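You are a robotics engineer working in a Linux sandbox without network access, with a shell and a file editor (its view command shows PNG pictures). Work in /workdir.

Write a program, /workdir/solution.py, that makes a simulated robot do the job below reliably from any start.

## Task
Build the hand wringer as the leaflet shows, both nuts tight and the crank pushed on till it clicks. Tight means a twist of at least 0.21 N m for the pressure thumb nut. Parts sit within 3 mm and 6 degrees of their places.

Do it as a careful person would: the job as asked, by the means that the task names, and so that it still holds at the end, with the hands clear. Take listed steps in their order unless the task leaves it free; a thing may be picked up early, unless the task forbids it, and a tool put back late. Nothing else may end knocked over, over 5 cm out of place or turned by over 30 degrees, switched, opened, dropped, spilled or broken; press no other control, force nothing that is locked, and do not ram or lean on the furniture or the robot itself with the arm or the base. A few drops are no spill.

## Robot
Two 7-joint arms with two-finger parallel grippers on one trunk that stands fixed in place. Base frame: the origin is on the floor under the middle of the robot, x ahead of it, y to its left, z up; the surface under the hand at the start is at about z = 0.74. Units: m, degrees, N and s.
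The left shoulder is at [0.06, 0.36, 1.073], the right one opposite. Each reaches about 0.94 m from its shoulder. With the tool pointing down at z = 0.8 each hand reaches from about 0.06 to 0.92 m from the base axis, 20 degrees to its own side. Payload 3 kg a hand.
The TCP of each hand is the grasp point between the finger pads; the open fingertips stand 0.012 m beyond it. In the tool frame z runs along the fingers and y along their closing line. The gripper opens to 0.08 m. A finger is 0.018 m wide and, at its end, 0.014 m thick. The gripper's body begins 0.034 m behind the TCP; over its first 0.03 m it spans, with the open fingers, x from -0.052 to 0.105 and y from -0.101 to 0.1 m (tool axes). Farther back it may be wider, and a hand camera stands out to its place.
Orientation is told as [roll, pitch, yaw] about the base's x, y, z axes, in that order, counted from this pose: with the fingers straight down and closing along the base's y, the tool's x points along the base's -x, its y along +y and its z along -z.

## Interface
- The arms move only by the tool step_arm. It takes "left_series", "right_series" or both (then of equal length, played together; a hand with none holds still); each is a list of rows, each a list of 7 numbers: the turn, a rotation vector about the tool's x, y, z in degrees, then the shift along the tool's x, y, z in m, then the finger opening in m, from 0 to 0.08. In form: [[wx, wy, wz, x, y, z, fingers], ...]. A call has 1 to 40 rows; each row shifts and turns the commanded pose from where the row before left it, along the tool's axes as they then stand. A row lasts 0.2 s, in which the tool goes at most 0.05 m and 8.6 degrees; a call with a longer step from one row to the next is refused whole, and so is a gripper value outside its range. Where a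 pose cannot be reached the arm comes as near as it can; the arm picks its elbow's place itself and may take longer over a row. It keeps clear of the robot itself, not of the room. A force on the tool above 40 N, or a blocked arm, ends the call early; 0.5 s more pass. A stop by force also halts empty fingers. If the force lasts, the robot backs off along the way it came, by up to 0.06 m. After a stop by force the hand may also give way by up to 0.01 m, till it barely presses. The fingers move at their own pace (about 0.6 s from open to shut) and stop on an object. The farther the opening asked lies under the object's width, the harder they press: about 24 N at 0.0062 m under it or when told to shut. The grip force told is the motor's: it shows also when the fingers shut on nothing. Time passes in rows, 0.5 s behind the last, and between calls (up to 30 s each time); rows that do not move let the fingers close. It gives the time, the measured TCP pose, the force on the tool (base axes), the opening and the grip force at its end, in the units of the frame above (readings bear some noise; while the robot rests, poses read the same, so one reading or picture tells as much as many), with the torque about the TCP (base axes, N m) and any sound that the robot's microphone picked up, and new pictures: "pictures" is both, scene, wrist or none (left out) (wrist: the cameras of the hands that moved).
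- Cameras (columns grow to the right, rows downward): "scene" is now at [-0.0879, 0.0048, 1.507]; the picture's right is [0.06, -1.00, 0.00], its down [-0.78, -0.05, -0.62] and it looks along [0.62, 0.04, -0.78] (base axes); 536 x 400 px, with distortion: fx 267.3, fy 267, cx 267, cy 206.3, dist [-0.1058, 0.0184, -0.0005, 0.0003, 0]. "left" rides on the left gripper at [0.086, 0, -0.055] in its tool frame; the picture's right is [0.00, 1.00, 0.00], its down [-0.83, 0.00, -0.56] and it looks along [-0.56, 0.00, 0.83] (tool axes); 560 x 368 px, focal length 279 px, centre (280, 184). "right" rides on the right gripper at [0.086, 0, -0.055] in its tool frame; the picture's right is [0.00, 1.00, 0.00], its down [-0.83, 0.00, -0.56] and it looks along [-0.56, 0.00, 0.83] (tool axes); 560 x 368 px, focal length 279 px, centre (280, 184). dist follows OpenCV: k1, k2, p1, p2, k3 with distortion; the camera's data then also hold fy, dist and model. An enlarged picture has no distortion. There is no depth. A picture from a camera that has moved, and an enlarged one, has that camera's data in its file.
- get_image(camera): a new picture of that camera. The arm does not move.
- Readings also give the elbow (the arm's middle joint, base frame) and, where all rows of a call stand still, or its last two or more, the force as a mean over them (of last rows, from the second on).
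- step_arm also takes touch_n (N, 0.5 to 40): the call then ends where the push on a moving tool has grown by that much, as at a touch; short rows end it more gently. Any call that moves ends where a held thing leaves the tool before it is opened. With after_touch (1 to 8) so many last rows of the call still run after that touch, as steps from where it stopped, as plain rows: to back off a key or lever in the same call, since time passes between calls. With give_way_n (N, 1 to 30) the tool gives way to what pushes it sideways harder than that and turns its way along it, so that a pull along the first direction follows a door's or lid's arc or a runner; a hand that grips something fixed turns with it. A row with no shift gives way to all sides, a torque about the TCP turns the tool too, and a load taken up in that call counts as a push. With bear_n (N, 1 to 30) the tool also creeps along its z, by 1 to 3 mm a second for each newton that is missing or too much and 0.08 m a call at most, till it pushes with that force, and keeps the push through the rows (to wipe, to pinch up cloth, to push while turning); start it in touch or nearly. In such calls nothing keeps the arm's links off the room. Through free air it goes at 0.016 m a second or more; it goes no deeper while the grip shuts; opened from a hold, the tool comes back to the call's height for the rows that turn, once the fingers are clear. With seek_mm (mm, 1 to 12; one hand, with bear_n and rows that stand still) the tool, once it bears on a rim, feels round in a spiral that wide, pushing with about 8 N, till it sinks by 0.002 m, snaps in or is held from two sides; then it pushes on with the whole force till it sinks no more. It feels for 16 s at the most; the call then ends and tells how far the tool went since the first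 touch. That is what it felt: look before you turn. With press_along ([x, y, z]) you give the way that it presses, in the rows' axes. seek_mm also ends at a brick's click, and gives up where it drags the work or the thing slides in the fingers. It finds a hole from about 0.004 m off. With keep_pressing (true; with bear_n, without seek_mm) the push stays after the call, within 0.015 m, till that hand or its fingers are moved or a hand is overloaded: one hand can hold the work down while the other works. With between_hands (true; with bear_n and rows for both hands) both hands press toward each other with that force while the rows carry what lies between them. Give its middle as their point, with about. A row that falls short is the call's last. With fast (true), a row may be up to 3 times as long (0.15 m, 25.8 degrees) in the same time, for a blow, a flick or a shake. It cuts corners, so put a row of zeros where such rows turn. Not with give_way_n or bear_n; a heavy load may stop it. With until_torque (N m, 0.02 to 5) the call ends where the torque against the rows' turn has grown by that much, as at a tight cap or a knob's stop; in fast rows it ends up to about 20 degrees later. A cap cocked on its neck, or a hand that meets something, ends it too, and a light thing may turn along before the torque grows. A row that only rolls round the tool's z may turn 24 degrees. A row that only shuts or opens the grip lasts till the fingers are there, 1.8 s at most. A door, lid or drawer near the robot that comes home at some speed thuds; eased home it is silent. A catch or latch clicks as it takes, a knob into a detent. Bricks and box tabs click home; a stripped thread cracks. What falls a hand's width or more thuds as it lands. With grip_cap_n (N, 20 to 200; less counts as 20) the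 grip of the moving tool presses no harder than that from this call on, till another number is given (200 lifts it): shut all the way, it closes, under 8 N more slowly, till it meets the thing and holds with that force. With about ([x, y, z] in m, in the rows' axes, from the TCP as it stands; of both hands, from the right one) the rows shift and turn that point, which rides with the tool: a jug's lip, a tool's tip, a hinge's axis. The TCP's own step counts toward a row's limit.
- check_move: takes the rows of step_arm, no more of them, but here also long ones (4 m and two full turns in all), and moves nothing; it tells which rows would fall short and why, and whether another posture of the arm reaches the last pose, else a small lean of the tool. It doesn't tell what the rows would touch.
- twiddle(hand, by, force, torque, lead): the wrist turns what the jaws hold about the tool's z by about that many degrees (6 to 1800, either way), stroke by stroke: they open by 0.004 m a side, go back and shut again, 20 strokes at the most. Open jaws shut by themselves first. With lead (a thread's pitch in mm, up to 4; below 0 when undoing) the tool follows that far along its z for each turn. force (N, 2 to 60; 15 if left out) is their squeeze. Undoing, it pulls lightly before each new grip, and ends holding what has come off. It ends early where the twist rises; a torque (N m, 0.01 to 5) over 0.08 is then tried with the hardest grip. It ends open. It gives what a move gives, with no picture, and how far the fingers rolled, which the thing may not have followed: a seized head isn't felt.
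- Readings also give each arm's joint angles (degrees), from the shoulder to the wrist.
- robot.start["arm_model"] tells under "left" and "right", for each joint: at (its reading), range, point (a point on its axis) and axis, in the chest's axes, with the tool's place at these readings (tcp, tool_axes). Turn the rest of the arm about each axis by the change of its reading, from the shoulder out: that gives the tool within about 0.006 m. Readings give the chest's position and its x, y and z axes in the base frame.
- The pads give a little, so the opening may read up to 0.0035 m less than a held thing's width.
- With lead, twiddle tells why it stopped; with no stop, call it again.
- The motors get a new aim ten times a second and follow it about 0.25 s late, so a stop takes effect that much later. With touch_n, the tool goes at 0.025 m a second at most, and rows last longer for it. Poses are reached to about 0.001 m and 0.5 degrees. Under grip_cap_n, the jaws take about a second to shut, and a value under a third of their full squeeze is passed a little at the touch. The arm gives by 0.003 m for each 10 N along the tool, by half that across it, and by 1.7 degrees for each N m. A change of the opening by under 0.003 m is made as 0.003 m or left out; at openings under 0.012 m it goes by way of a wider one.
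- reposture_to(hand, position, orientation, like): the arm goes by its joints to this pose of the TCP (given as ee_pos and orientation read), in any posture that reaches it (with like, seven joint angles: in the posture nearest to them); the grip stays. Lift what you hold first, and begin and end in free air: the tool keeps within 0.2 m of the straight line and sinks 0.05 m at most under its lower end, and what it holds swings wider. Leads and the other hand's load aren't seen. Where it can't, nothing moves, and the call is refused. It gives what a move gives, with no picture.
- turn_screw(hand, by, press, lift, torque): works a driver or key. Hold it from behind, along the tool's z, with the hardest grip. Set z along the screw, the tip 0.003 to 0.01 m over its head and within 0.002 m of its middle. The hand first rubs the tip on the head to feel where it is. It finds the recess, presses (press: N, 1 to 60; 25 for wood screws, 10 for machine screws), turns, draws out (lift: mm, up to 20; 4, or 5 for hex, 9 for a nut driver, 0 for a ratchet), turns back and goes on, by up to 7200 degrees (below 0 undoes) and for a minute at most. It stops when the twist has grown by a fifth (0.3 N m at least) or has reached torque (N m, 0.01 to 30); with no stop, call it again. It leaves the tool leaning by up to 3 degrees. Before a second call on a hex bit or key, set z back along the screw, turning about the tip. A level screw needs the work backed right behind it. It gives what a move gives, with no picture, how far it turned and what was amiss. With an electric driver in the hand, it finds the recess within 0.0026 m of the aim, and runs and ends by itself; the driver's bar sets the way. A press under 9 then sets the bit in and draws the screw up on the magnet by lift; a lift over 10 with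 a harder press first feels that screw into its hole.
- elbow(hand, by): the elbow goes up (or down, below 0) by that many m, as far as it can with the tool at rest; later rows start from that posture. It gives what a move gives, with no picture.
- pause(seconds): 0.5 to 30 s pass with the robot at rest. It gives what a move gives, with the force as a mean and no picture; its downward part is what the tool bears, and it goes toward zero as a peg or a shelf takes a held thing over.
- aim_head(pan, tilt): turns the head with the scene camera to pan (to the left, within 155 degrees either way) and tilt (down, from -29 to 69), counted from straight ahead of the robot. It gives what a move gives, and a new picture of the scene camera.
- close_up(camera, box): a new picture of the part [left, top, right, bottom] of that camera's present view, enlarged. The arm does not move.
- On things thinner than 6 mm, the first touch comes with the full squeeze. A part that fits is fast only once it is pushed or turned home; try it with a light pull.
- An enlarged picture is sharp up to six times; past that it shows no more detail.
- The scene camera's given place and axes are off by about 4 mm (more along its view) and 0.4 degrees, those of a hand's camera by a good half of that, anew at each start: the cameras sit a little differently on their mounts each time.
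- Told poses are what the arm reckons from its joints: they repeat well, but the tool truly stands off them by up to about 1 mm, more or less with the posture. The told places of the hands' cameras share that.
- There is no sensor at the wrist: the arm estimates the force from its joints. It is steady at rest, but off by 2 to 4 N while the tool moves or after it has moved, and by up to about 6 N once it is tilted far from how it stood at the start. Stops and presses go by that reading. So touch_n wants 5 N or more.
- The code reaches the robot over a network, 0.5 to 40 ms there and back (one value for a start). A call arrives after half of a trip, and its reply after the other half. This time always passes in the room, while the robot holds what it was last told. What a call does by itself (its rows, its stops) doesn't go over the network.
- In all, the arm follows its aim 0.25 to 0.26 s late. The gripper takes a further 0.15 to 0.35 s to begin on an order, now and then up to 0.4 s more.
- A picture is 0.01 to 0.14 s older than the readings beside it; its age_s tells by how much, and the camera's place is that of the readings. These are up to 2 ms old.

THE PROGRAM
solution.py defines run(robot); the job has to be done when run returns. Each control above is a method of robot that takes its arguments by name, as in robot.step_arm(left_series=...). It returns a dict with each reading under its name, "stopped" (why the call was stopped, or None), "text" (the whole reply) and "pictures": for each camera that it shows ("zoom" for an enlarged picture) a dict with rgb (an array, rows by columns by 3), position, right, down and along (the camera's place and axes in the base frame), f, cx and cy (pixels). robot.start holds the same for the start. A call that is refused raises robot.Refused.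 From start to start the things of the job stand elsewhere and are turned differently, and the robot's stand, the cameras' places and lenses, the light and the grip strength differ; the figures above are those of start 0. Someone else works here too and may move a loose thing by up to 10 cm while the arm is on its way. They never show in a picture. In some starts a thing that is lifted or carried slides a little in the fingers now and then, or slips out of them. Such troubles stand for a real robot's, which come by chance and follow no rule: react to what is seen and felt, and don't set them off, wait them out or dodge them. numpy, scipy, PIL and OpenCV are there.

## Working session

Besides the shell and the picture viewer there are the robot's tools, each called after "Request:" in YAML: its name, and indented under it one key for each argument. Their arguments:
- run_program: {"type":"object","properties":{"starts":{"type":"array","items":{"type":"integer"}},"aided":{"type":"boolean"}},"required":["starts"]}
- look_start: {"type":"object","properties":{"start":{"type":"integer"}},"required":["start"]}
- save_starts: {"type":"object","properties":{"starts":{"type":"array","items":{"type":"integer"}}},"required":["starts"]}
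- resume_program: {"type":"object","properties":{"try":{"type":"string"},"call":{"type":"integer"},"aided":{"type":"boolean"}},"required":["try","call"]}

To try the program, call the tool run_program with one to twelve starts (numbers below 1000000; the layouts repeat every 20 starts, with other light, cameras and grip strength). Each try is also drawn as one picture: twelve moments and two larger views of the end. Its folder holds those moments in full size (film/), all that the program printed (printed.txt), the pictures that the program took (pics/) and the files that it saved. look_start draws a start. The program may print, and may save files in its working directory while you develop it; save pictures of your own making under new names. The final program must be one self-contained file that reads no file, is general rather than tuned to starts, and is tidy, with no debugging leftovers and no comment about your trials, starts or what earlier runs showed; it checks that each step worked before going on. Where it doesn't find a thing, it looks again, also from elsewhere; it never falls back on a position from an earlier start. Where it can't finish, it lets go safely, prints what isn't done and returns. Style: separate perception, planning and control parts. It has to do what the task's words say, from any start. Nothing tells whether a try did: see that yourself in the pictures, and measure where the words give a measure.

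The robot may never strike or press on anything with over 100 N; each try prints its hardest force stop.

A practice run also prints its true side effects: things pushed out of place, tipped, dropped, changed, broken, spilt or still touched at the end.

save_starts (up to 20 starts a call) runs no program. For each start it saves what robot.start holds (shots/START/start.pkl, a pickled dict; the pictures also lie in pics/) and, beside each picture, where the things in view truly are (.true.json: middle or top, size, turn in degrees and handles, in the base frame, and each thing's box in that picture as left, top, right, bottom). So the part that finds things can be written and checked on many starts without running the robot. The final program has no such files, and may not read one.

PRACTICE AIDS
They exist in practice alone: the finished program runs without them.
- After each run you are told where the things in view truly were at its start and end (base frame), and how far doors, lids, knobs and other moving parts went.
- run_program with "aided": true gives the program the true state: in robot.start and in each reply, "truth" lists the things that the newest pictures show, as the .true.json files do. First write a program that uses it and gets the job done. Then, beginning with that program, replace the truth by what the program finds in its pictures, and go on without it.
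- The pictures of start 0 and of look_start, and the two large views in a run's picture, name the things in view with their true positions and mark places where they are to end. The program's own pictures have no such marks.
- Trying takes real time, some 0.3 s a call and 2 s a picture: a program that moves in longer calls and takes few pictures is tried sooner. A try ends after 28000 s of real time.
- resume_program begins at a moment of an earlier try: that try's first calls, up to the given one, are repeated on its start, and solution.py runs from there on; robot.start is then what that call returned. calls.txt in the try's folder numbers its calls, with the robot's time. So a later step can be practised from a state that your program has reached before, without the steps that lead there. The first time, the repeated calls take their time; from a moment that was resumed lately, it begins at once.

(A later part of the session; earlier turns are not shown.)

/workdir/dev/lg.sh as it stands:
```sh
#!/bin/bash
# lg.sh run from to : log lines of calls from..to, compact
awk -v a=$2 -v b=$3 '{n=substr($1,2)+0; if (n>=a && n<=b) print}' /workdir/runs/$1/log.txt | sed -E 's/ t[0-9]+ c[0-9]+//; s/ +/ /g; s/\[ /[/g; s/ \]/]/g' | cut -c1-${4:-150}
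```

Request:
run_program:
  starts: [61,62,64,65,68,69,70,71,72,73]
  aided: true

```text
start 61: the program ran to its end; ended at 1470 s after 972 calls; force stops 0; side effects: none; picture: runs/025_start61/film.png
truly, at the start (base frame, m): wringer bed middle [0.644, 0.195, 0.815], turned -106.0 degrees; lower bearing block middle [0.468, 0.109, 0.759], turned 179.0 degrees; middle bearing block middle [0.549, 0.465, 0.767], turned -90.0 degrees; top bearing block middle [0.549, 0.521, 0.758], turned -90.0 degrees; rubber buffer middle [0.442, 0.525, 0.752], turned 35.0 degrees; lower bearing block middle [0.493, 0.301, 0.759], turned 6.0 degrees; middle bearing block middle [0.553, -0.101, 0.767], turned -90.0 degrees; top bearing block middle [0.554, -0.157, 0.758], turned -90.0 degrees; rubber buffer middle [0.577, -0.24, 0.755], turned 162.0 degrees; drip tray middle [0.64, -0.081, 0.756], turned -90.0 degrees; cream drive roller middle [0.72, -0.137, 0.767], turned 0.0 degrees; red top roller middle [0.715, 0.5, 0.767], turned 0.0 degrees; top bar middle [0.636, 0.501, 0.755], turned -90.0 degrees; pressure thumb nut middle [0.431, 0.42, 0.747], turned -9.0 degrees; pressure thumb nut middle [0.548, 0.032, 0.747], turned -32.0 degrees; crank middle [0.641, -0.222, 0.759], turned 67.0 degrees
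truly, at the end (base frame, m): wringer bed middle [0.644, 0.195, 0.815], turned -106.0 degrees; lower bearing block middle [0.671, 0.289, 0.779], turned -106.0 degrees; middle bearing block middle [0.616, 0.1, 0.816], turned 74.0 degrees; top bearing block middle [0.671, 0.289, 0.843], turned -107.0 degrees; rubber buffer middle [0.671, 0.288, 0.858], turned -106.0 degrees; lower bearing block middle [0.617, 0.1, 0.779], turned 74.0 degrees; middle bearing block middle [0.671, 0.289, 0.816], turned -107.0 degrees; top bearing block middle [0.616, 0.1, 0.843], turned 74.0 degrees; rubber buffer middle [0.615, 0.1, 0.858], turned -107.0 degrees; drip tray middle [0.644, 0.194, 0.767], turned -106.0 degrees; cream drive roller middle [0.642, 0.187, 0.797], turned -16.0 degrees; red top roller middle [0.643, 0.194, 0.834], turned -16.0 degrees; top bar middle [0.643, 0.194, 0.87], turned -106.0 degrees; pressure thumb nut middle [0.654, 0.294, 0.883], turned -95.0 degrees; pressure thumb nut middle [0.633, 0.095, 0.883], turned -82.0 degrees; crank middle [0.624, 0.047, 0.797], turned 158.0 degrees
cpu 135 MB 415 misses 11 troubles 2

start 62: the program ran to its end; ended at 13234 s after 6164 calls; force stops 0; side effects: wr nut left on the floor; picture: runs/025_start62/film.png
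truly, at the start (base frame, m): wringer bed middle [0.69, 0.041, 0.815], turned -6.0 degrees; lower bearing block middle [0.526, 0.276, 0.759], turned -23.0 degrees; middle bearing block middle [0.648, 0.293, 0.767], turned -90.0 degrees; top bearing block middle [0.669, 0.38, 0.758], turned 44.0 degrees; rubber buffer middle [0.596, 0.422, 0.755], turned -144.0 degrees; lower bearing block middle [0.821, -0.102, 0.759], turned 61.0 degrees; middle bearing block middle [0.648, -0.253, 0.767], turned -90.0 degrees; top bearing block middle [0.673, -0.316, 0.758], turned 12.0 degrees; rubber buffer middle [0.648, -0.365, 0.755], turned -90.0 degrees; drip tray middle [0.735, -0.234, 0.756], turned -90.0 degrees; cream drive roller middle [0.814, -0.29, 0.767], turned 0.0 degrees; red top roller middle [0.814, 0.33, 0.767], turned 0.0 degrees; top bar middle [0.735, 0.33, 0.755], turned -90.0 degrees; pressure thumb nut middle [0.54, 0.351, 0.749], turned -118.0 degrees; pressure thumb nut middle [0.624, -0.469, 0.747], turned 10.0 degrees; crank middle [0.734, -0.375, 0.759], turned 67.0 degrees
truly, at the end (base frame, m): wringer bed middle [0.69, 0.041, 0.815], turned -6.0 degrees; lower bearing block middle [0.592, 0.05, 0.779], turned -6.0 degrees; middle bearing block middle [0.788, 0.03, 0.816], turned 174.0 degrees; top bearing block middle [0.788, 0.03, 0.843], turned -6.0 degrees; rubber buffer middle [0.787, 0.03, 0.858], turned 174.0 degrees; lower bearing block middle [0.787, 0.03, 0.779], turned 174.0 degrees; middle bearing block middle [0.592, 0.051, 0.816], turned -6.0 degrees; top bearing block middle [0.592, 0.05, 0.843], turned -6.0 degrees; rubber buffer middle [0.592, 0.051, 0.858], turned -6.0 degrees; drip tray middle [0.689, 0.041, 0.767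], turned -6.0 degrees; cream drive roller middle [0.682, 0.041, 0.797], turned 84.0 degrees; red top roller middle [0.69, 0.041, 0.834], turned 84.0 degrees; top bar middle [0.69, 0.041, 0.87], turned -6.0 degrees; pressure thumb nut middle [0.673, 0.341, 0.007], turned -92.0 degrees; pressure thumb nut middle [0.59, 0.033, 0.891], turned 81.0 degrees; crank middle [0.735, -0.375, 0.759], turned 66.0 degrees
Stopped: the thumb nut was not found. Not done: thumb nut, thumb nut, crank.
cpu 7100 MB 832 misses 3 troubles 33

start 64: the program ran to its end; ended at 2004 s after 1059 calls; force stops 0; side effects: none; picture: runs/025_start64/film.png
truly, at the start (base frame, m): wringer bed middle [0.566, 0.051, 0.815], turned 137.0 degrees; lower bearing block middle [0.447, 0.5, 0.768], turned -130.0 degrees; middle bearing block middle [0.473, 0.335, 0.767], turned -58.0 degrees; top bearing block middle [0.461, 0.412, 0.758], turned -18.0 degrees; rubber buffer middle [0.394, 0.118, 0.746], turned -81.0 degrees; lower bearing block middle [0.428, -0.378, 0.766], turned 138.0 degrees; middle bearing block middle [0.446, -0.203, 0.767], turned -90.0 degrees; top bearing block middle [0.446, -0.259, 0.758], turned -90.0 degrees; rubber buffer middle [0.447, -0.315, 0.755], turned -90.0 degrees; drip tray middle [0.533, -0.183, 0.756], turned -90.0 degrees; cream drive roller middle [0.613, -0.239, 0.767], turned 0.0 degrees; red top roller middle [0.621, 0.389, 0.767], turned 5.0 degrees; top bar middle [0.542, 0.382, 0.755], turned -85.0 degrees; pressure thumb nut middle [0.376, 0.046, 0.747], turned 156.0 degrees; pressure thumb nut middle [0.345, -0.004, 0.747], turned 93.0 degrees; crank middle [0.533, -0.324, 0.759], turned 67.0 degrees
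truly, at the end (base frame, m): wringer bed middle [0.566, 0.051, 0.815], turned 137.0 degrees; lower bearing block middle [0.638, -0.017, 0.779], turned 137.0 degrees; middle bearing block middle [0.495, 0.118, 0.816], turned 137.0 degrees; top bearing block middle [0.495, 0.118, 0.843], turned -44.0 degrees; rubber buffer middle [0.495, 0.118, 0.858], turned -43.0 degrees; lower bearing block middle [0.495, 0.118, 0.779], turned 137.0 degrees; middle bearing block middle [0.638, -0.017, 0.816], turned -43.0 degrees; top bearing block middle [0.637, -0.017, 0.843], turned -44.0 degrees; rubber buffer middle [0.638, -0.016, 0.858], turned -44.0 degrees; drip tray middle [0.566, 0.051, 0.767], turned -43.0 degrees; cream drive roller middle [0.562, 0.056, 0.797], turned 47.0 degrees; red top roller middle [0.566, 0.05, 0.834], turned 47.0 degrees; top bar middle [0.566, 0.051, 0.87], turned -43.0 degrees; pressure thumb nut middle [0.65, -0.003, 0.883], turned 138.0 degrees; pressure thumb nut middle [0.482, 0.105, 0.883], turned 45.0 degrees; crank middle [0.46, 0.152, 0.776], turned 47.0 degrees
cpu 567 MB 668 misses 5 troubles 3

start 65: the program ran to its end; ended at 1837 s after 1158 calls; force stops 0; side effects: none; picture: runs/025_start65/film.png
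truly, at the start (base frame, m): wringer bed middle [0.655, 0.16, 0.815], turned -167.0 degrees; lower bearing block middle [0.485, 0.333, 0.768], turned 90.0 degrees; middle bearing block middle [0.568, 0.414, 0.767], turned -87.0 degrees; top bearing block middle [0.566, 0.47, 0.758], turned -87.0 degrees; rubber buffer middle [0.568, 0.365, 0.755], turned -175.0 degrees; lower bearing block middle [0.555, -0.025, 0.749], turned 73.0 degrees; middle bearing block middle [0.551, -0.155, 0.767], turned -88.0 degrees; top bearing block middle [0.553, -0.211, 0.758], turned -88.0 degrees; rubber buffer middle [0.556, -0.267, 0.755], turned -88.0 degrees; drip tray middle [0.637, -0.132, 0.756], turned -88.0 degrees; cream drive roller middle [0.719, -0.185, 0.767], turned 2.0 degrees; red top roller middle [0.733, 0.458, 0.767], turned 3.0 degrees; top bar middle [0.654, 0.455, 0.755], turned -87.0 degrees; pressure thumb nut middle [0.467, 0.176, 0.747], turned 120.0 degrees; pressure thumb nut middle [0.494, 0.072, 0.747], turned -47.0 degrees; crank middle [0.643, -0.273, 0.759], turned 69.0 degrees
truly, at the end (base frame, m): wringer bed middle [0.654, 0.16, 0.815], turned -167.0 degrees; lower bearing block middle [0.559, 0.138, 0.779], turned 13.0 degrees; middle bearing block middle [0.75, 0.183, 0.816], turned -167.0 degrees; top bearing block middle [0.749, 0.182, 0.843], turned -167.0 degrees; rubber buffer middle [0.75, 0.182, 0.858], turned -166.0 degrees; lower bearing block middle [0.75, 0.182, 0.779], turned -167.0 degrees; middle bearing block middle [0.558, 0.138, 0.816], turned 13.0 degrees; top bearing block middle [0.558, 0.138, 0.843], turned 13.0 degrees; rubber buffer middle [0.559, 0.138, 0.858], turned 13.0 degrees; drip tray middle [0.655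, 0.161, 0.767], turned 13.0 degrees; cream drive roller middle [0.647, 0.158, 0.797], turned -77.0 degrees; red top roller middle [0.654, 0.16, 0.834], turned 103.0 degrees; top bar middle [0.654, 0.16, 0.87], turned 13.0 degrees; pressure thumb nut middle [0.746, 0.2, 0.883], turned 36.0 degrees; pressure thumb nut middle [0.563, 0.12, 0.883], turned -117.0 degrees; crank middle [0.517, 0.105, 0.797], turned 101.0 degrees
cpu 269 MB 431 misses 0 troubles 4

start 68: the program ran to its end; ended at 1870 s after 1255 calls; force stops 0; side effects: none; picture: runs/025_start68/film.png
truly, at the start (base frame, m): wringer bed middle [0.567, 0.055, 0.815], turned -84.0 degrees; lower bearing block middle [0.376, 0.074, 0.759], turned -147.0 degrees; middle bearing block middle [0.457, 0.29, 0.767], turned -86.0 degrees; top bearing block middle [0.461, 0.372, 0.758], turned 173.0 degrees; rubber buffer middle [0.364, 0.243, 0.755], turned 131.0 degrees; lower bearing block middle [0.566, -0.1, 0.759], turned -86.0 degrees; middle bearing block middle [0.448, -0.253, 0.767], turned -90.0 degrees; top bearing block middle [0.448, -0.309, 0.758], turned -90.0 degrees; rubber buffer middle [0.448, -0.365, 0.755], turned -90.0 degrees; drip tray middle [0.535, -0.234, 0.756], turned -90.0 degrees; cream drive roller middle [0.615, -0.29, 0.767], turned 0.0 degrees; red top roller middle [0.62, 0.338, 0.767], turned 4.0 degrees; top bar middle [0.541, 0.333, 0.755], turned -86.0 degrees; pressure thumb nut middle [0.455, 0.134, 0.747], turned -123.0 degrees; pressure thumb nut middle [0.358, -0.374, 0.756], turned 136.0 degrees; crank middle [0.535, -0.375, 0.759], turned 67.0 degrees
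truly, at the end (base frame, m): wringer bed middle [0.566, 0.056, 0.815], turned -84.0 degrees; lower bearing block middle [0.556, 0.154, 0.779], turned -84.0 degrees; middle bearing block middle [0.556, 0.154, 0.816], turned -84.0 degrees; lower bearing block middle [0.576, -0.042, 0.779], turned -84.0 degrees; middle bearing block middle [0.576, -0.042, 0.816], turned -84.0 degrees; top bearing block middle [0.576, -0.042, 0.843], turned -84.0 degrees; drip tray middle [0.567, 0.057, 0.767], turned -84.0 degrees; cream drive roller middle [0.566, 0.049, 0.797], turned 6.0 degrees; red top roller middle [0.566, 0.055, 0.834], turned 6.0 degrees; top bar middle [0.566, 0.056, 0.87], turned -84.0 degrees; pressure thumb nut middle [0.538, 0.151, 0.883], turned 172.0 degrees; pressure thumb nut middle [0.595, -0.04, 0.883], turned 78.0 degrees; crank middle [0.61, -0.099, 0.75], turned 131.0 degrees; striped t-shirt middle [0.568, -0.71, 0.772], its own corners (two of the hem, then the upper outer ends) [[0.489, -0.715, 0.741], [0.561, -0.706, 0.741], [0.618, -0.809, 0.741], [0.514, -0.634, 0.741]], the middle of its top edge [0.652, -0.733, 0.745], 20% lying open
Stopped: no grasp takes the crank where it has to go. Not done: crank.
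cpu 307 MB 452 misses 10 troubles 16

start 69: the program ran to its end; ended at 1634 s after 1151 calls; force stops 0; side effects: none; picture: runs/025_start69/film.png
truly, at the start (base frame, m): wringer bed middle [0.54, 0.145, 0.815], turned 179.0 degrees; lower bearing block middle [0.371, 0.286, 0.765], turned -23.0 degrees; middle bearing block middle [0.453, 0.398, 0.767], turned -86.0 degrees; top bearing block middle [0.443, 0.472, 0.758], turned 89.0 degrees; rubber buffer middle [0.342, 0.426, 0.752], turned -115.0 degrees; lower bearing block middle [0.357, 0.036, 0.759], turned 87.0 degrees; middle bearing block middle [0.444, -0.164, 0.767], turned 94.0 degrees; top bearing block middle [0.448, -0.209, 0.758], turned -90.0 degrees; rubber buffer middle [0.451, -0.279, 0.755], turned -102.0 degrees; drip tray middle [0.535, -0.134, 0.756], turned -90.0 degrees; cream drive roller middle [0.614, -0.19, 0.767], turned 0.0 degrees; red top roller middle [0.617, 0.445, 0.767], turned 4.0 degrees; top bar middle [0.538, 0.44, 0.755], turned -86.0 degrees; pressure thumb nut middle [0.36, 0.594, 0.747], turned 151.0 degrees; pressure thumb nut middle [0.529, -0.387, 0.747], turned 23.0 degrees; crank middle [0.535, -0.275, 0.759], turned 67.0 degrees
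truly, at the end (base frame, m): wringer bed middle [0.54, 0.145, 0.815], turned 178.0 degrees; lower bearing block middle [0.638, 0.142, 0.779], turned -2.0 degrees; middle bearing block middle [0.638, 0.142, 0.816], turned 178.0 degrees; rubber buffer middle [0.441, 0.147, 0.858], turned 179.0 degrees; lower bearing block middle [0.441, 0.147, 0.779], turned -2.0 degrees; middle bearing block middle [0.442, 0.147, 0.816], turned 178.0 degrees; top bearing block middle [0.442, 0.147, 0.843], turned -1.0 degrees; drip tray middle [0.541, 0.144, 0.767], turned -1.0 degrees; cream drive roller middle [0.532, 0.145, 0.797], turned 88.0 degrees; top bar middle [0.54, 0.145, 0.87], turned -2.0 degrees; pressure thumb nut middle [0.638, 0.16, 0.883], turned 75.0 degrees; pressure thumb nut middle [0.441, 0.129, 0.883], turned 59.0 degrees; crank middle [0.393, 0.149, 0.776], turned 88.0 degrees; striped t-shirt middle [0.568, -0.61, 0.772], its own corners (two of the hem, then the upper outer ends) [[0.489, -0.615, 0.741], [0.561, -0.606, 0.741], [0.618, -0.709, 0.741], [0.513, -0.534, 0.741]], the middle of its top edge [0.652, -0.633, 0.745], 20% lying open; wringer bar board middle [0.5, 0.433, 0.747], turned -85.0 degrees
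cpu 159 MB 413 misses 0 troubles 8

start 70: the program ran to its end; ended at 4677 s after 1749 calls; force stops 0; side effects: none; picture: runs/025_start70/film.png
truly, at the start (base frame, m): wringer bed middle [0.671, 0.072, 0.815], turned 56.0 degrees; lower bearing block middle [0.481, 0.157, 0.759], turned 176.0 degrees; middle bearing block middle [0.605, 0.343, 0.767], turned -82.0 degrees; top bearing block middle [0.597, 0.398, 0.758], turned -82.0 degrees; rubber buffer middle [0.572, 0.49, 0.755], turned 14.0 degrees; lower bearing block middle [0.508, -0.041, 0.759], turned 129.0 degrees; middle bearing block middle [0.598, -0.203, 0.767], turned -90.0 degrees; top bearing block middle [0.598, -0.259, 0.758], turned -90.0 degrees; rubber buffer middle [0.598, -0.315, 0.755], turned -90.0 degrees; drip tray middle [0.685, -0.184, 0.756], turned -90.0 degrees; cream drive roller middle [0.765, -0.24, 0.767], turned 0.0 degrees; red top roller middle [0.764, 0.402, 0.767], turned 8.0 degrees; top bar middle [0.686, 0.391, 0.755], turned -82.0 degrees; pressure thumb nut middle [0.52, 0.345, 0.756], turned 45.0 degrees; pressure thumb nut middle [0.811, -0.027, 0.747], turned 76.0 degrees; crank middle [0.685, -0.325, 0.759], turned 67.0 degrees
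truly, at the end (base frame, m): wringer bed middle [0.671, 0.072, 0.815], turned 56.0 degrees; lower bearing block middle [0.726, 0.154, 0.779], turned -124.0 degrees; middle bearing block middle [0.726, 0.154, 0.816], turned -124.0 degrees; top bearing block middle [0.725, 0.153, 0.843], turned -124.0 degrees; rubber buffer middle [0.725, 0.153, 0.858], turned 56.0 degrees; lower bearing block middle [0.617, -0.01, 0.779], turned -124.0 degrees; middle bearing block middle [0.616, -0.01, 0.816], turned 56.0 degrees; top bearing block middle [0.616, -0.009, 0.843], turned 56.0 degrees; rubber buffer middle [0.616, -0.009, 0.858], turned 56.0 degrees; drip tray middle [0.671, 0.072, 0.767], turned -123.0 degrees; cream drive roller middle [0.667, 0.066, 0.797], turned -34.0 degrees; red top roller middle [0.671, 0.072, 0.834], turned -34.0 degrees; top bar middle [0.671, 0.072, 0.87], turned -124.0 degrees; pressure thumb nut middle [0.711, 0.164, 0.883], turned 1.0 degrees; pressure thumb nut middle [0.631, -0.019, 0.883], turned 41.0 degrees; crank middle [0.59, -0.05, 0.776], turned 146.0 degrees
cpu 2470 MB 694 misses 0 troubles 8

start 71: the program ran to its end; ended at 1784 s after 1276 calls; force stops 0; side effects: none; picture: runs/025_start71/film.png
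truly, at the start (base frame, m): wringer bed middle [0.711, 0.21, 0.815], turned -41.0 degrees; lower bearing block middle [0.538, 0.142, 0.759], turned 164.0 degrees; middle bearing block middle [0.608, 0.453, 0.767], turned -86.0 degrees; top bearing block middle [0.604, 0.509, 0.758], turned -86.0 degrees; rubber buffer middle [0.562, 0.296, 0.746], turned -7.0 degrees; lower bearing block middle [0.619, 0.037, 0.759], turned 111.0 degrees; middle bearing block middle [0.598, -0.103, 0.767], turned -90.0 degrees; top bearing block middle [0.609, -0.141, 0.758], turned 100.0 degrees; rubber buffer middle [0.598, -0.215, 0.755], turned -90.0 degrees; drip tray middle [0.685, -0.084, 0.756], turned -90.0 degrees; cream drive roller middle [0.764, -0.14, 0.767], turned 0.0 degrees; red top roller middle [0.771, 0.502, 0.767], turned 4.0 degrees; top bar middle [0.692, 0.496, 0.755], turned -86.0 degrees; pressure thumb nut middle [0.478, 0.157, 0.747], turned 137.0 degrees; pressure thumb nut middle [0.497, 0.044, 0.747], turned 130.0 degrees; crank middle [0.685, -0.225, 0.759], turned 67.0 degrees
truly, at the end (base frame, m): wringer bed middle [0.711, 0.21, 0.815], turned -41.0 degrees; lower bearing block middle [0.637, 0.274, 0.779], turned 139.0 degrees; middle bearing block middle [0.785, 0.146, 0.816], turned 139.0 degrees; top bearing block middle [0.637, 0.275, 0.843], turned 139.0 degrees; lower bearing block middle [0.786, 0.146, 0.779], turned 139.0 degrees; middle bearing block middle [0.637, 0.275, 0.816], turned 139.0 degrees; drip tray middle [0.712, 0.21, 0.767], turned -41.0 degrees; cream drive roller middle [0.705, 0.216, 0.797], turned -131.0 degrees; red top roller middle [0.711, 0.211, 0.834], turned 49.0 degrees; top bar middle [0.711, 0.21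, 0.87], turned -41.0 degrees; pressure thumb nut middle [0.625, 0.261, 0.883], turned 121.0 degrees; pressure thumb nut middle [0.797, 0.16, 0.883], turned 98.0 degrees; crank middle [0.601, 0.308, 0.776], turned 49.0 degrees
cpu 170 MB 413 misses 3 troubles 7

start 72: the program ran to its end; ended at 1631 s after 1129 calls; force stops 0; side effects: none; picture: runs/025_start72/film.png
truly, at the start (base frame, m): wringer bed middle [0.58, 0.122, 0.815], turned -90.0 degrees; lower bearing block middle [0.436, 0.028, 0.759], turned -17.0 degrees; middle bearing block middle [0.502, 0.362, 0.767], turned -87.0 degrees; top bearing block middle [0.527, 0.426, 0.758], turned -173.0 degrees; rubber buffer middle [0.392, 0.203, 0.746], turned 51.0 degrees; lower bearing block middle [0.401, -0.286, 0.768], turned -117.0 degrees; middle bearing block middle [0.516, -0.185, 0.767], turned 92.0 degrees; top bearing block middle [0.502, -0.229, 0.758], turned 64.0 degrees; rubber buffer middle [0.493, -0.296, 0.755], turned 88.0 degrees; drip tray middle [0.585, -0.184, 0.756], turned -90.0 degrees; cream drive roller middle [0.664, -0.24, 0.767], turned 0.0 degrees; red top roller middle [0.666, 0.408, 0.767], turned 3.0 degrees; top bar middle [0.587, 0.404, 0.755], turned -87.0 degrees; pressure thumb nut middle [0.704, 0.183, 0.747], turned -82.0 degrees; pressure thumb nut middle [0.42, -0.425, 0.747], turned 105.0 degrees; crank middle [0.584, -0.325, 0.759], turned 67.0 degrees
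truly, at the end (base frame, m): wringer bed middle [0.579, 0.122, 0.815], turned -90.0 degrees; lower bearing block middle [0.579, 0.221, 0.779], turned 90.0 degrees; middle bearing block middle [0.579, 0.221, 0.816], turned -90.0 degrees; top bearing block middle [0.579, 0.024, 0.843], turned 90.0 degrees; lower bearing block middle [0.579, 0.024, 0.779], turned -90.0 degrees; middle bearing block middle [0.579, 0.025, 0.816], turned -90.0 degrees; top bearing block middle [0.579, 0.22, 0.843], turned 90.0 degrees; rubber buffer middle [0.579, 0.024, 0.858], turned 90.0 degrees; drip tray middle [0.579, 0.122, 0.767], turned -90.0 degrees; cream drive roller middle [0.579, 0.115, 0.797], turned -180.0 degrees; red top roller middle [0.578, 0.123, 0.834], turned 0.0 degrees; top bar middle [0.58, 0.122, 0.87], turned -90.0 degrees; pressure thumb nut middle [0.561, 0.22, 0.883], turned -108.0 degrees; pressure thumb nut middle [0.597, 0.024, 0.883], turned 130.0 degrees; crank middle [0.58, -0.024, 0.776], turned -180.0 degrees; striped t-shirt middle [0.618, -0.661, 0.772], its own corners (two of the hem, then the upper outer ends) [[0.539, -0.665, 0.741], [0.611, -0.657, 0.741], [0.667, -0.759, 0.741], [0.563, -0.584, 0.741]], the middle of its top edge [0.702, -0.683, 0.745], 20% lying open
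cpu 168 MB 425 misses 2 troubles 7

start 73: the program ran to its end; ended at 577 s after 328 calls; force stops 0; side effects: none; picture: runs/025_start73/film.png
truly, at the start (base frame, m): wringer bed middle [0.463, -0.055, 0.815], turned 128.0 degrees; lower bearing block middle [0.629, 0.153, 0.759], turned -141.0 degrees; middle bearing block middle [0.398, 0.243, 0.767], turned -90.0 degrees; top bearing block middle [0.398, 0.299, 0.758], turned -90.0 degrees; rubber buffer middle [0.336, 0.115, 0.746], turned -150.0 degrees; lower bearing block middle [0.635, -0.163, 0.759], turned 38.0 degrees; middle bearing block middle [0.401, -0.312, 0.767], turned -88.0 degrees; top bearing block middle [0.404, -0.367, 0.758], turned -88.0 degrees; rubber buffer middle [0.405, -0.443, 0.755], turned -92.0 degrees; drip tray middle [0.488, -0.289, 0.756], turned -88.0 degrees; cream drive roller middle [0.569, -0.342, 0.767], turned 2.0 degrees; red top roller middle [0.564, 0.28, 0.767], turned 0.0 degrees; top bar middle [0.485, 0.28, 0.755], turned -90.0 degrees; pressure thumb nut middle [0.296, 0.043, 0.747], turned 61.0 degrees; pressure thumb nut middle [0.335, -0.44, 0.756], turned 30.0 degrees; crank middle [0.493, -0.43, 0.759], turned 69.0 degrees
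truly, at the end (base frame, m): wringer bed middle [0.463, -0.055, 0.815], turned 128.0 degrees; lower bearing block middle [0.402, 0.022, 0.779], turned 129.0 degrees; middle bearing block middle [0.398, 0.243, 0.767], turned -90.0 degrees; top bearing block middle [0.398, 0.299, 0.758], turned -90.0 degrees; rubber buffer middle [0.336, 0.115, 0.746], turned -150.0 degrees; lower bearing block middle [0.642, -0.122, 0.749], turned -141.0 degrees; middle bearing block middle [0.401, -0.312, 0.767], turned -88.0 degrees; top bearing block middle [0.404, -0.367, 0.758], turned -88.0 degrees; rubber buffer middle [0.405, -0.443, 0.755], turned -92.0 degrees; drip tray middle [0.488, -0.289, 0.756], turned -88.0 degrees; cream drive roller middle [0.569, -0.342, 0.767], turned 2.0 degrees; red top roller middle [0.564, 0.28, 0.767], turned 0.0 degrees; top bar middle [0.485, 0.28, 0.755], turned -90.0 degrees; pressure thumb nut middle [0.296, 0.043, 0.747], turned 61.0 degrees; pressure thumb nut middle [0.335, -0.44, 0.756], turned 30.0 degrees; crank middle [0.493, -0.43, 0.759], turned 69.0 degrees
Stopped: no grasp takes the lower bearing block where it has to go. Not done: lower bearing block, drip tray, cream drive roller, middle bearing block, middle bearing block, red top roller, top bearing block, top bearing block, rubber buffer, rubber buffer, top bar, thumb nut, thumb nut, crank.
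cpu 169 MB 413 misses 0 troubles 26
```

```bash
cd /workdir; cat dev/tr.sh; for s in 73 68 62; do echo == $s; grep -E "TROUBLE|INJECT|RETRIEVE|NOTTHERE|TRUTH|MISS |NOWAY|ASIDE" runs/025_start$s/log.txt | cut -c1-210 | head -42; done
```

```text
#!/bin/bash
# tr.sh run-number [max lines]: troubles of each start
for d in /workdir/runs/$1_*; do echo "== ${d##*/} $(tail -1 $d/log.txt | cut -d' ' -f1-3)"; grep -E "TROUBLE|MISS|SLIDE|NOWAY|STOP|ASIDE|Error|Refused" $d/log.txt | cut -c1-120 | sed -E 's/ t[0-9]+ c[0-9]+//; s/TROUBLE in advance : /T /; s/ bearing block//g; s/ lead [0-9]+//' | awk '{k=$0; sub(/^\[[0-9]+\]/,"",k); if (c[k]++<2) printf "%s; ", $0} END {print ""}' | cut -c1-${2:-900}; done
== 73
[100 t132 c28] TROUBLE in advance : the lower bearing block left the fingers
[103 t138 c28] RETRIEVE lowbl [ 635.26 -162.24  921.83]
[125 t147 c45]   TRUTH {(0.642, -0.122, 0.749): (-141.0, 90), (0.402, 0.022, 0.779): (129.0, 0)}
[131 t172 c47] NOWAY advance
[131 t172 c49] NOWAY relay
[131 t172 c49] TROUBLE in advance : no grasp takes the lower bearing block where it has to go
[139 t188 c51] NOWAY advance
[139 t188 c53] NOWAY relay
[139 t188 c53] TROUBLE in advance : no grasp takes the lower bearing block where it has to go
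[147 t203 c56] NOWAY advance
[147 t203 c58] NOWAY relay
[147 t203 c58] TROUBLE in advance : no grasp takes the lower bearing block where it has to go
[155 t220 c61] NOWAY advance
[155 t220 c64] NOWAY relay
[155 t220 c64] TROUBLE in advance : no grasp takes the lower bearing block where it has to go
[163 t236 c65] NOWAY advance
[163 t236 c67] NOWAY relay
[163 t236 c67] TROUBLE in advance : no grasp takes the lower bearing block where it has to go
[171 t252 c69] NOWAY advance
[171 t252 c71] NOWAY relay
[171 t252 c71] TROUBLE in advance : no grasp takes the lower bearing block where it has to go
[179 t267 c73] NOWAY advance
[179 t267 c76] NOWAY relay
[179 t267 c76] TROUBLE in advance : no grasp takes the lower bearing block where it has to go
[187 t282 c78] NOWAY advance
[187 t282 c81] NOWAY relay
[187 t282 c81] TROUBLE in advance : no grasp takes the lower bearing block where it has to go
[195 t299 c83] NOWAY advance
[195 t299 c85] NOWAY relay
[195 t299 c85] TROUBLE in advance : no grasp takes the lower bearing block where it has to go
[203 t315 c87] NOWAY advance
[203 t315 c90] NOWAY relay
[203 t315 c90] TROUBLE in advance : no grasp takes the lower bearing block where it has to go
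[211 t331 c92] NOWAY advance
[211 t331 c94] NOWAY relay
[211 t331 c94] TROUBLE in advance : no grasp takes the lower bearing block where it has to go
[219 t347 c97] NOWAY advance
[219 t347 c99] NOWAY relay
[219 t347 c99] TROUBLE in advance : no grasp takes the lower bearing block where it has to go
[227 t363 c100] NOWAY advance
[227 t363 c103] NOWAY relay
[227 t363 c103] TROUBLE in advance : no grasp takes the lower bearing block where it has to go
== 68
[126 t161 c52] INJECT lowbl 1 6 [577.19 -43.77 941.38] []
[127 t163 c52] TROUBLE in advance : the lower bearing block left the fingers
[130 t174 c52] RETRIEVE lowbl [577.39 -42.47 917.91]
[152 t183 c66]   TRUTH {(0.576, -0.042, 0.779): (-84.0, 0), (0.557, 0.153, 0.779): (-84.0, 0)}
[177 t296 c159] NOTTHERE lowbl [269.54 112.01 753.  ]
[301 t482 c178] INJECT midbl 3 12 [ 449.   -252.2   948.79] ['heard: thud']
[302 t483 c178] TROUBLE in advance : the middle bearing block left the fingers
[305 t488 c178] RETRIEVE midbl [ 462.58 -229.99  931.61]
[327 t496 c189]   TRUTH {(0.448, -0.252, 0.767): (-90.0, 0), (0.557, 0.153, 0.816): (-84.0, 0)}
[464 t692 c211] INJECT rubbu 3 15 [ 448.   -365.5   926.69] ['heard: thud']
[465 t693 c211] TROUBLE in advance : the rubber buffer left the fingers
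[468 t699 c211] RETRIEVE rubbu [ 456.9  -342.54  919.91]
[490 t708 c217]   TRUTH {(0.363, 0.243, 0.755): (131.0, 0), (0.449, -0.366, 0.755): (-90.0, 0)}
[536 t770 c225] INJECT rubbu 2 12 [363.8  242.7  916.68] ['heard: thud']
[537 t772 c225] TROUBLE in advance : the rubber buffer left the fingers
[540 t778 c225] RETRIEVE rubbu [363.7  241.96 919.5 ]
[562 t788 c233]   TRUTH {(0.363, 0.243, 0.755): (131.0, 0), (0.577, -0.042, 0.858): (-84.0, 0)}
[678 t945 c253] INJECT thunu 3 16 [ 357.7  -374.5   930.09] ['heard: thud']
[679 t946 c253] TROUBLE in advance : the thumb nut left the fingers
[682 t952 c253] RETRIEVE thunu [ 373.74 -352.4   920.92]
[704 t960 c259]   TRUTH {(0.539, 0.151, 0.891): (-145.0, 0), (0.36, -0.375, 0.756): (136.0, 0)}
[1005 t1566 c274] INJECT cracr 2 13 [ 557.2  -382.8   919.42] ['heard: thud']
[1006 t1567 c274] TROUBLE in advance : the crank left the fingers
[1009 t1573 c274] RETRIEVE cracr [ 556.97 -390.85  925.33]
[1031 t1583 c276]   TRUTH {(0.532, -0.377, 0.759): (14.0, 90)}
[1055 t1615 c280] MISS cracr depth 13.6 lead 17
[1061 t1622 c281] MISS cracr depth 13.1 lead 17
[1068 t1630 c282] MISS cracr depth 13.4 lead 17
[1074 t1638 c282] MISS cracr depth 13.3 lead 17
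[1080 t1645 c283] MISS cracr depth 13.5 lead 17
[1086 t1652 c284] MISS cracr depth 13.7 lead 17
[1092 t1659 c284] MISS cracr depth 13.7 lead 17
[1098 t1666 c285] MISS cracr depth 14.0 lead 17
[1099 t1668 c285] TROUBLE in advance : the crank does not go into its place
[1131 t1710 c288] MISS cracr depth 13.3 lead 17
[1137 t1718 c289] MISS cracr depth 13.0 lead 17
[1163 t1748 c290] TROUBLE in advance : the crank does not sit in its place
[1166 t1754 c290] RETRIEVE cracr [ 633.04 -109.4   796.62]
[1188 t1764 c292]   TRUTH {(0.61, -0.099, 0.75): (131.0, 90)}
[1194 t1774 c294] NOWAY advance
[1194 t1774 c294] NOWAY relay
[1194 t1774 c294] TROUBLE in advance : no grasp takes the crank where it has to go
== 62
[130 t171 c32] TROUBLE in advance : the drip tray left the fingers
[133 t176 c32] RETRIEVE dritr [ 734.5  -233.49  916.57]
[155 t186 c40]   TRUTH {(0.735, -0.231, 0.756): (-92.0, 0)}
[272 t343 c53] MISS midbl depth 94.0 lead 91
[278 t350 c53] MISS midbl depth 93.5 lead 91
[345 t442 c64] MISS topbl depth 38.0 lead 55
[404 t522 c72] INJECT rubbu 3 18 [ 646.8  -365.6   927.42] ['heard: thud']
[405 t524 c72] TROUBLE in advance : the rubber buffer left the fingers
[408 t530 c72] RETRIEVE rubbu [ 644.66 -343.69  920.09]
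[430 t541 c78]   TRUTH {(0.596, 0.422, 0.755): (-144.0, 0), (0.65, -0.365, 0.755): (-90.0, 0)}
[446 t565 c81] INJECT rubbu 2 18 [ 649.9  -365.3   915.54] ['heard: thud']
[447 t566 c81] TROUBLE in advance : the rubber buffer left the fingers
[450 t571 c81] RETRIEVE rubbu [ 650.27 -364.78  918.89]
[472 t578 c86]   TRUTH {(0.596, 0.422, 0.755): (-144.0, 0), (0.651, -0.365, 0.755): (-89.0, 0)}
[488 t602 c88] INJECT rubbu 1 18 [ 650.5  -365.1   892.91] []
[489 t603 c88] TROUBLE in advance : the rubber buffer left the fingers
[492 t608 c88] RETRIEVE rubbu [ 650.19 -365.55  907.78]
[514 t617 c94]   TRUTH {(0.596, 0.422, 0.755): (-144.0, 0), (0.652, -0.364, 0.755): (-89.0, 0)}
[561 t683 c100] TROUBLE in advance : the rubber buffer left the fingers
[564 t688 c100] RETRIEVE rubbu [639.81 329.99 923.29]
[586 t698 c105]   TRUTH {(0.611, 0.392, 0.755): (-147.0, 0), (0.592, 0.051, 0.858): (-6.0, 0)}
[633 t763 c111] INJECT topba 11 18 [690.98 146.73 938.83] ['heard: thud']
[634 t764 c111] TROUBLE in advance : the top bar left the fingers
[637 t770 c111] RETRIEVE topba [704.01 110.56 931.15]
[659 t777 c116]   TRUTH {(0.712, 0.157, 0.761): (-40.0, 4)}
[750 t898 c130] INJECT thunu 1 20 [536.5  351.4  895.45] ['heard: thud']
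[751 t899 c130] TROUBLE in advance : the thumb nut left the fingers
[754 t904 c130] RETRIEVE thunu [539.   351.47 910.28]
[776 t913 c136]   TRUTH {(0.673, 0.341, 0.007): (-92.0, 0), (0.59, 0.033, 0.891): (81.0, 0)}
[800 t1002 c199] NOTTHERE thunu [582.46  12.07 852.  ]
[813 t1053 c236] NOTTHERE thunu [755.32  71.25 882.  ]
[830 t1105 c267] NOTTHERE thunu [ 746.08 -408.46  780.  ]
[852 t1122 c272]   TRUTH {(0.673, 0.341, 0.007): (-92.0, 0), (0.59, 0.033, 0.891): (81.0, 0)}
[857 t1134 c285] NOTTHERE thunu [734.58  -2.12 882.  ]
[861 t1149 c297] NOTTHERE thunu [576.23   9.45 894.  ]
[870 t1184 c322] NOTTHERE thunu [760.53  73.39 867.  ]
[892 t1205 c327]   TRUTH {(0.673, 0.341, 0.007): (-92.0, 0), (0.59, 0.033, 0.891): (81.0, 0)}
[916 t1292 c389] NOTTHERE thunu [566.65  34.02 858.  ]
[921 t1313 c400] NOTTHERE thunu [564.19  27.3  885.  ]
[921 t1313 c401] NOTTHERE thunu [1065.61 -237.58  753.  ]
[921 t1313 c401] TROUBLE in retrieve : the thumb nut was not found
[924 t1329 c401] RETRIEVE thunu [690.22  40.66 740.  ]
```

```bash
cd /workdir; for s in 70 64 65 61; do echo == $s; grep -E "TROUBLE|INJECT|RETRIEVE|NOTTHERE|TRUTH|MISS |NOWAY|ASIDE" runs/025_start$s/log.txt | cut -c1-170 | head -60; done
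```

```text
== 70
[64 t80 c20] INJECT lowbl 9 15 [642.52 154.19 954.18] ['heard: thud']
[65 t82 c20] TROUBLE in advance : the lower bearing block left the fingers
[68 t89 c20] RETRIEVE lowbl [670.62 153.36 933.79]
[90 t98 c37]   TRUTH {(0.508, -0.041, 0.759): (129.0, 0), (0.62, 0.153, 0.759): (-151.0, 0)}
[161 t205 c44] NOWAY advance
[174 t223 c45] TROUBLE in lay_down : the drip tray left the fingers
[177 t230 c45] RETRIEVE dritr [555.46 134.74 918.65]
[199 t239 c59]   TRUTH {(0.685, -0.182, 0.756): (-90.0, 0)}
[204 t259 c60] NOWAY advance
[427 t564 c91] INJECT topbl 1 6 [725.24 153.76 920.3 ] []
[428 t566 c91] TROUBLE in advance : the top bearing block left the fingers
[431 t577 c91] RETRIEVE topbl [725.79 152.61 907.37]
[453 t584 c106]   TRUTH {(0.616, -0.009, 0.843): (56.0, 0), (0.731, 0.151, 0.887): (-123.0, 27)}
[464 t629 c140] NOTTHERE topbl [969.98 289.67 767.  ]
[494 t833 c303] NOTTHERE topbl [694.1  141.88 855.  ]
[510 t940 c386] NOTTHERE topbl [773.68 155.83 753.  ]
[535 t1068 c477] NOTTHERE topbl [915.35 237.24 753.  ]
[545 t1123 c530] NOTTHERE topbl [810.22 305.54 762.  ]
[567 t1159 c543]   TRUTH {(0.616, -0.009, 0.843): (56.0, 0), (0.731, 0.151, 0.887): (-123.0, 27)}
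[588 t1254 c622] NOTTHERE topbl [ 715.09 -568.83  762.  ]
[614 t1416 c755] NOTTHERE topbl [825.81 100.38 767.  ]
[643 t1587 c876] NOTTHERE topbl [963.67 117.83 753.  ]
[648 t1627 c902] NOTTHERE topbl [670.73  97.15 858.  ]
[657 t1685 c951] NOTTHERE topbl [697.15 119.98 864.  ]
[679 t1722 c960]   TRUTH {(0.616, -0.009, 0.843): (56.0, 0), (0.731, 0.151, 0.887): (-123.0, 27)}
[695 t1810 c1024] NOTTHERE topbl [909.59 369.98 751.44]
[715 t1929 c1139] NOTTHERE topbl [767.78 158.66 753.  ]
[734 t2058 c1244] NOTTHERE topbl [984.54 605.31 751.95]
[751 t2162 c1329] NOTTHERE topbl [804.35  -3.44 753.  ]
[751 t2162 c1329] TROUBLE in retrieve : the top bearing block was not found
[754 t2204 c1329] RETRIEVE topbl [671.3   71.52 739.56]
[776 t2211 c1344]   TRUTH {(0.616, -0.009, 0.843): (56.0, 0), (0.731, 0.151, 0.887): (-123.0, 27)}
[802 t2323 c1427] NOTTHERE topbl [924.53 203.72 753.  ]
[858 t2603 c1611] INJECT topbl 1 6 [724.18 154.24 918.19] []
[859 t2605 c1611] TROUBLE in advance : the top bearing block left the fingers
[862 t2616 c1611] RETRIEVE topbl [725.92 152.93 906.89]
[884 t2626 c1625]   TRUTH {(0.616, -0.009, 0.843): (56.0, 0), (0.73, 0.149, 0.887): (-126.0, 28)}
[889 t2646 c1641] NOTTHERE topbl [ 642.57 -608.55  765.53]
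[907 t2754 c1728] NOTTHERE topbl [ 770.   -591.73  762.  ]
[930 t2880 c1817] NOTTHERE topbl [966.81  93.52 753.  ]
[951 t2996 c1924] NOTTHERE topbl [781.03 121.68 767.  ]
[966 t3104 c2002] NOTTHERE topbl [633.63  69.98 828.  ]
[988 t3140 c2012]   TRUTH {(0.616, -0.009, 0.843): (56.0, 0), (0.73, 0.149, 0.887): (-126.0, 28)}
[997 t3184 c2060] NOTTHERE topbl [725.84 153.13 842.88]
[1008 t3245 c2114] NOTTHERE topbl [825.37 171.06 753.  ]
[1017 t3310 c2165] NOTTHERE topbl [703.79 180.28 843.  ]
[1034 t3393 c2209] NOTTHERE topbl [802.34  -0.81 756.  ]
[1056 t3418 c2216]   TRUTH {(0.616, -0.009, 0.843): (56.0, 0), (0.73, 0.149, 0.887): (-126.0, 28)}
[1075 t3484 c2271] NOTTHERE topbl [721.46 175.81 834.  ]
[1100 t3585 c2341] NOTTHERE topbl [822.55 -27.07 765.  ]
[1110 t3628 c2376] NOTTHERE topbl [831.36 276.51 753.  ]
[1120 t3673 c2408] NOTTHERE topbl [810.19 299.64 762.  ]
[1180 t3790 c2437] INJECT rubbu 2 15 [572.3 489.6 915.5] ['heard: thud']
[1181 t3792 c2437] TROUBLE in advance : the rubber buffer left the fingers
[1184 t3799 c2437] RETRIEVE rubbu [571.5  489.38 918.32]
[1206 t3808 c2440]   TRUTH {(0.574, 0.492, 0.755): (14.0, 0), (0.598, -0.315, 0.755): (-90.0, 0)}
[1320 t3951 c2449] TROUBLE in advance : the thumb nut left the fingers
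[1323 t3956 c2449] RETRIEVE thunu [519.25 345.14 786.62]
[1345 t3965 c2451]   TRUTH {(0.524, 0.35, 0.756): (37.0, 0), (0.811, -0.027, 0.747): (76.0, 0)}
[1379 t4008 c2454] NOWAY advance
== 64
[53 t71 c29] TROUBLE in advance : a rubber buffer was taken for a lower bearing block
[88 t146 c54] MISS lowbl depth 114.4 lead 129
[95 t156 c54] MISS lowbl depth 114.7 lead 129
[109 t175 c55] RETRIEVE lowbl [566.57  50.82 739.99]
[131 t186 c74]   TRUTH {(0.495, 0.117, 0.779): (137.0, 0), (0.447, 0.5, 0.768): (-130.0, 0)}
[156 t319 c182] NOTTHERE lowbl [255.6  158.41 753.  ]
[161 t345 c206] NOTTHERE lowbl [638.37 -15.92 778.91]
[172 t412 c258] NOTTHERE lowbl [733.78 -20.22 753.  ]
[206 t609 c399] NOTTHERE lowbl [819.41 -33.07 753.  ]
[217 t672 c445] NOTTHERE lowbl [733.72 120.81 753.  ]
[239 t705 c456]   TRUTH {(0.495, 0.117, 0.779): (137.0, 0), (0.447, 0.5, 0.768): (-130.0, 0)}
[318 t817 c465] INJECT crero 2 25 [ 612.3  -227.1   923.25] ['heard: thud']
[319 t818 c465] TROUBLE in advance : the cream drive roller left the fingers
[322 t824 c465] RETRIEVE crero [ 613.75 -230.53  932.33]
[344 t832 c478]   TRUTH {(0.613, -0.238, 0.767): (0.0, 90)}
[399 t916 c485] MISS midbl depth 76.6 lead 91
[582 t1167 c517] INJECT rubbu 12 26 [438.76 117.72 934.43] ['heard: thud']
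[583 t1169 c517] TROUBLE in advance : the rubber buffer left the fingers
[586 t1175 c517] RETRIEVE rubbu [444.27 118.4  927.72]
[608 t1184 c521]   TRUTH {(0.474, 0.157, 0.767): (58.0, 90), (0.638, -0.015, 0.858): (-43.0, 0)}
[614 t1194 c522] NOWAY advance
[1032 t1971 c565] MISS cracr depth 13.1 lead 17
[1038 t1978 c566] MISS cracr depth 13.3 lead 17
== 65
[86 t121 c33] NOWAY advance
[109 t160 c41] NOWAY advance
[165 t239 c48] NOWAY advance
[232 t318 c54] NOWAY advance
[271 t371 c57] INJECT crero 9 26 [637.62  62.29 934.17] ['heard: thud']
[272 t373 c57] TROUBLE in advance : the cream drive roller left the fingers
[275 t385 c57] RETRIEVE crero [636.29  73.58 932.4 ]
[297 t394 c75]   TRUTH {(0.61, 0.062, 0.777): (31.0, 106)}
[481 t682 c115] INJECT topbl 7 17 [628.94 372.48 936.3 ] ['heard: thud']
[482 t683 c115] TROUBLE in advance : the top bearing block left the fingers
[485 t694 c115] RETRIEVE topbl [647.44 344.61 927.7 ]
[507 t704 c121]   TRUTH {(0.559, 0.138, 0.843): (14.0, 0), (0.605, 0.406, 0.758): (-20.0, 180)}
[513 t716 c122] NOWAY advance
[524 t733 c124] INJECT topbl 4 19 [593.9  386.09 939.95] ['heard: thud']
[525 t734 c124] TROUBLE in lay_down : the top bearing block left the fingers
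[528 t740 c125] RETRIEVE topbl [587.4  387.86 925.72]
[550 t748 c130]   TRUTH {(0.559, 0.138, 0.843): (14.0, 0), (0.606, 0.407, 0.758): (-20.0, 180)}
[556 t762 c133] NOWAY advance
[577 t794 c138] NOWAY advance
[589 t836 c163] INJECT topbl 3 13 [465.4  254.6  968.26] ['heard: thud']
[590 t837 c163] TROUBLE in lay_down : the top bearing block left the fingers
[593 t843 c163] RETRIEVE topbl [481.97 234.12 941.54]
[615 t852 c168]   TRUTH {(0.559, 0.138, 0.843): (14.0, 0), (0.466, 0.254, 0.767): (-1.0, 90)}
[621 t864 c172] NOWAY advance
[643 t921 c202] NOWAY advance
== 61
[153 t198 c37] NOWAY advance
[231 t302 c45] INJECT midbl 3 12 [548.6  465.7  948.73] ['heard: thud']
[232 t303 c45] TROUBLE in advance : the middle bearing block left the fingers
[235 t308 c45] RETRIEVE midbl [562.25 446.61 930.9 ]
[257 t317 c56]   TRUTH {(0.553, -0.101, 0.767): (-90.0, 0), (0.55, 0.494, 0.758): (49.0, 90)}
[293 t371 c60] NOWAY advance
[487 t642 c96] MISS rubbu depth 36.0 lead 37
[493 t649 c96] MISS rubbu depth 36.4 lead 37
[499 t656 c97] MISS rubbu depth 36.1 lead 37
[505 t664 c97] MISS rubbu depth 36.2 lead 37
[511 t671 c98] MISS rubbu depth 36.1 lead 37
[517 t678 c99] MISS rubbu depth 35.1 lead 37
[523 t686 c99] MISS rubbu depth 36.5 lead 37
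[529 t693 c100] MISS rubbu depth 36.3 lead 37
[530 t694 c100] TROUBLE in advance : the rubber buffer does not go into its place
[565 t748 c106] MISS rubbu depth 37.3 lead 37
[571 t755 c106] MISS rubbu depth 37.3 lead 37
[578 t765 c107] MISS rubbu depth 21.4 lead 37
```

```bash
cd /workdir; dev/lg.sh 025_start73 100 131 200; ls runs/025_start73/state* | head -5; for s in 61 64 65 69 70 71 72 73 68 62; do stat -c '%y %n' runs/025_start$s/log.txt; done
```

```text
[100] TROUBLE in advance : the lower bearing block left the fingers
[100] recover None
[103] RETRIEVE lowbl [635.26 -162.24 921.83]
[125] k026 stock dritr:1.25 topba:1.22 crero:1.08 rubbu:1.21 thunu:1.21 rubbu:1.21 redro:1.05 topbl:1.19 topbl:1.17 midbl:1.14 midbl:1.08 cracr:1.04 lowbl:1.04 thunu:1.04 missing []
[125] TRUTH {(0.642, -0.122, 0.749): (-141.0, 90), (0.402, 0.022, 0.779): (129.0, 0)}
[131] k027 recognise 1 lowbl -> lowbl q=1.06 [641.44 -121.31 748.45] d [-1.11 0.53 -0.45 -0.04 0.04 -0.16] flat
[131] NOWAY advance
[131] NOWAY relay
[131] TROUBLE in advance : no grasp takes the lower bearing block where it has to go
[131] recover None
runs/025_start73/state0048.pkl
runs/025_start73/state0081.pkl
runs/025_start73/state0103.pkl
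runs/025_start73/state0125.pkl
runs/025_start73/state0134.pkl
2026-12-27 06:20:12.640722266 +0000 runs/025_start61/log.txt
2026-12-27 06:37:56.736767148 +0000 runs/025_start64/log.txt
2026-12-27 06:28:19.240742790 +0000 runs/025_start65/log.txt
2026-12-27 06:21:56.324726639 +0000 runs/025_start69/log.txt
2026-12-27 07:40:28.874969873 +0000 runs/025_start70/log.txt
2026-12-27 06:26:34.704738381 +0000 runs/025_start71/log.txt
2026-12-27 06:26:07.224737221 +0000 runs/025_start72/log.txt
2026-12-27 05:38:41.280617184 +0000 runs/025_start73/log.txt
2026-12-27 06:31:53.232751816 +0000 runs/025_start68/log.txt
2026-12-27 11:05:09.305443374 +0000 runs/025_start62/log.txt
```

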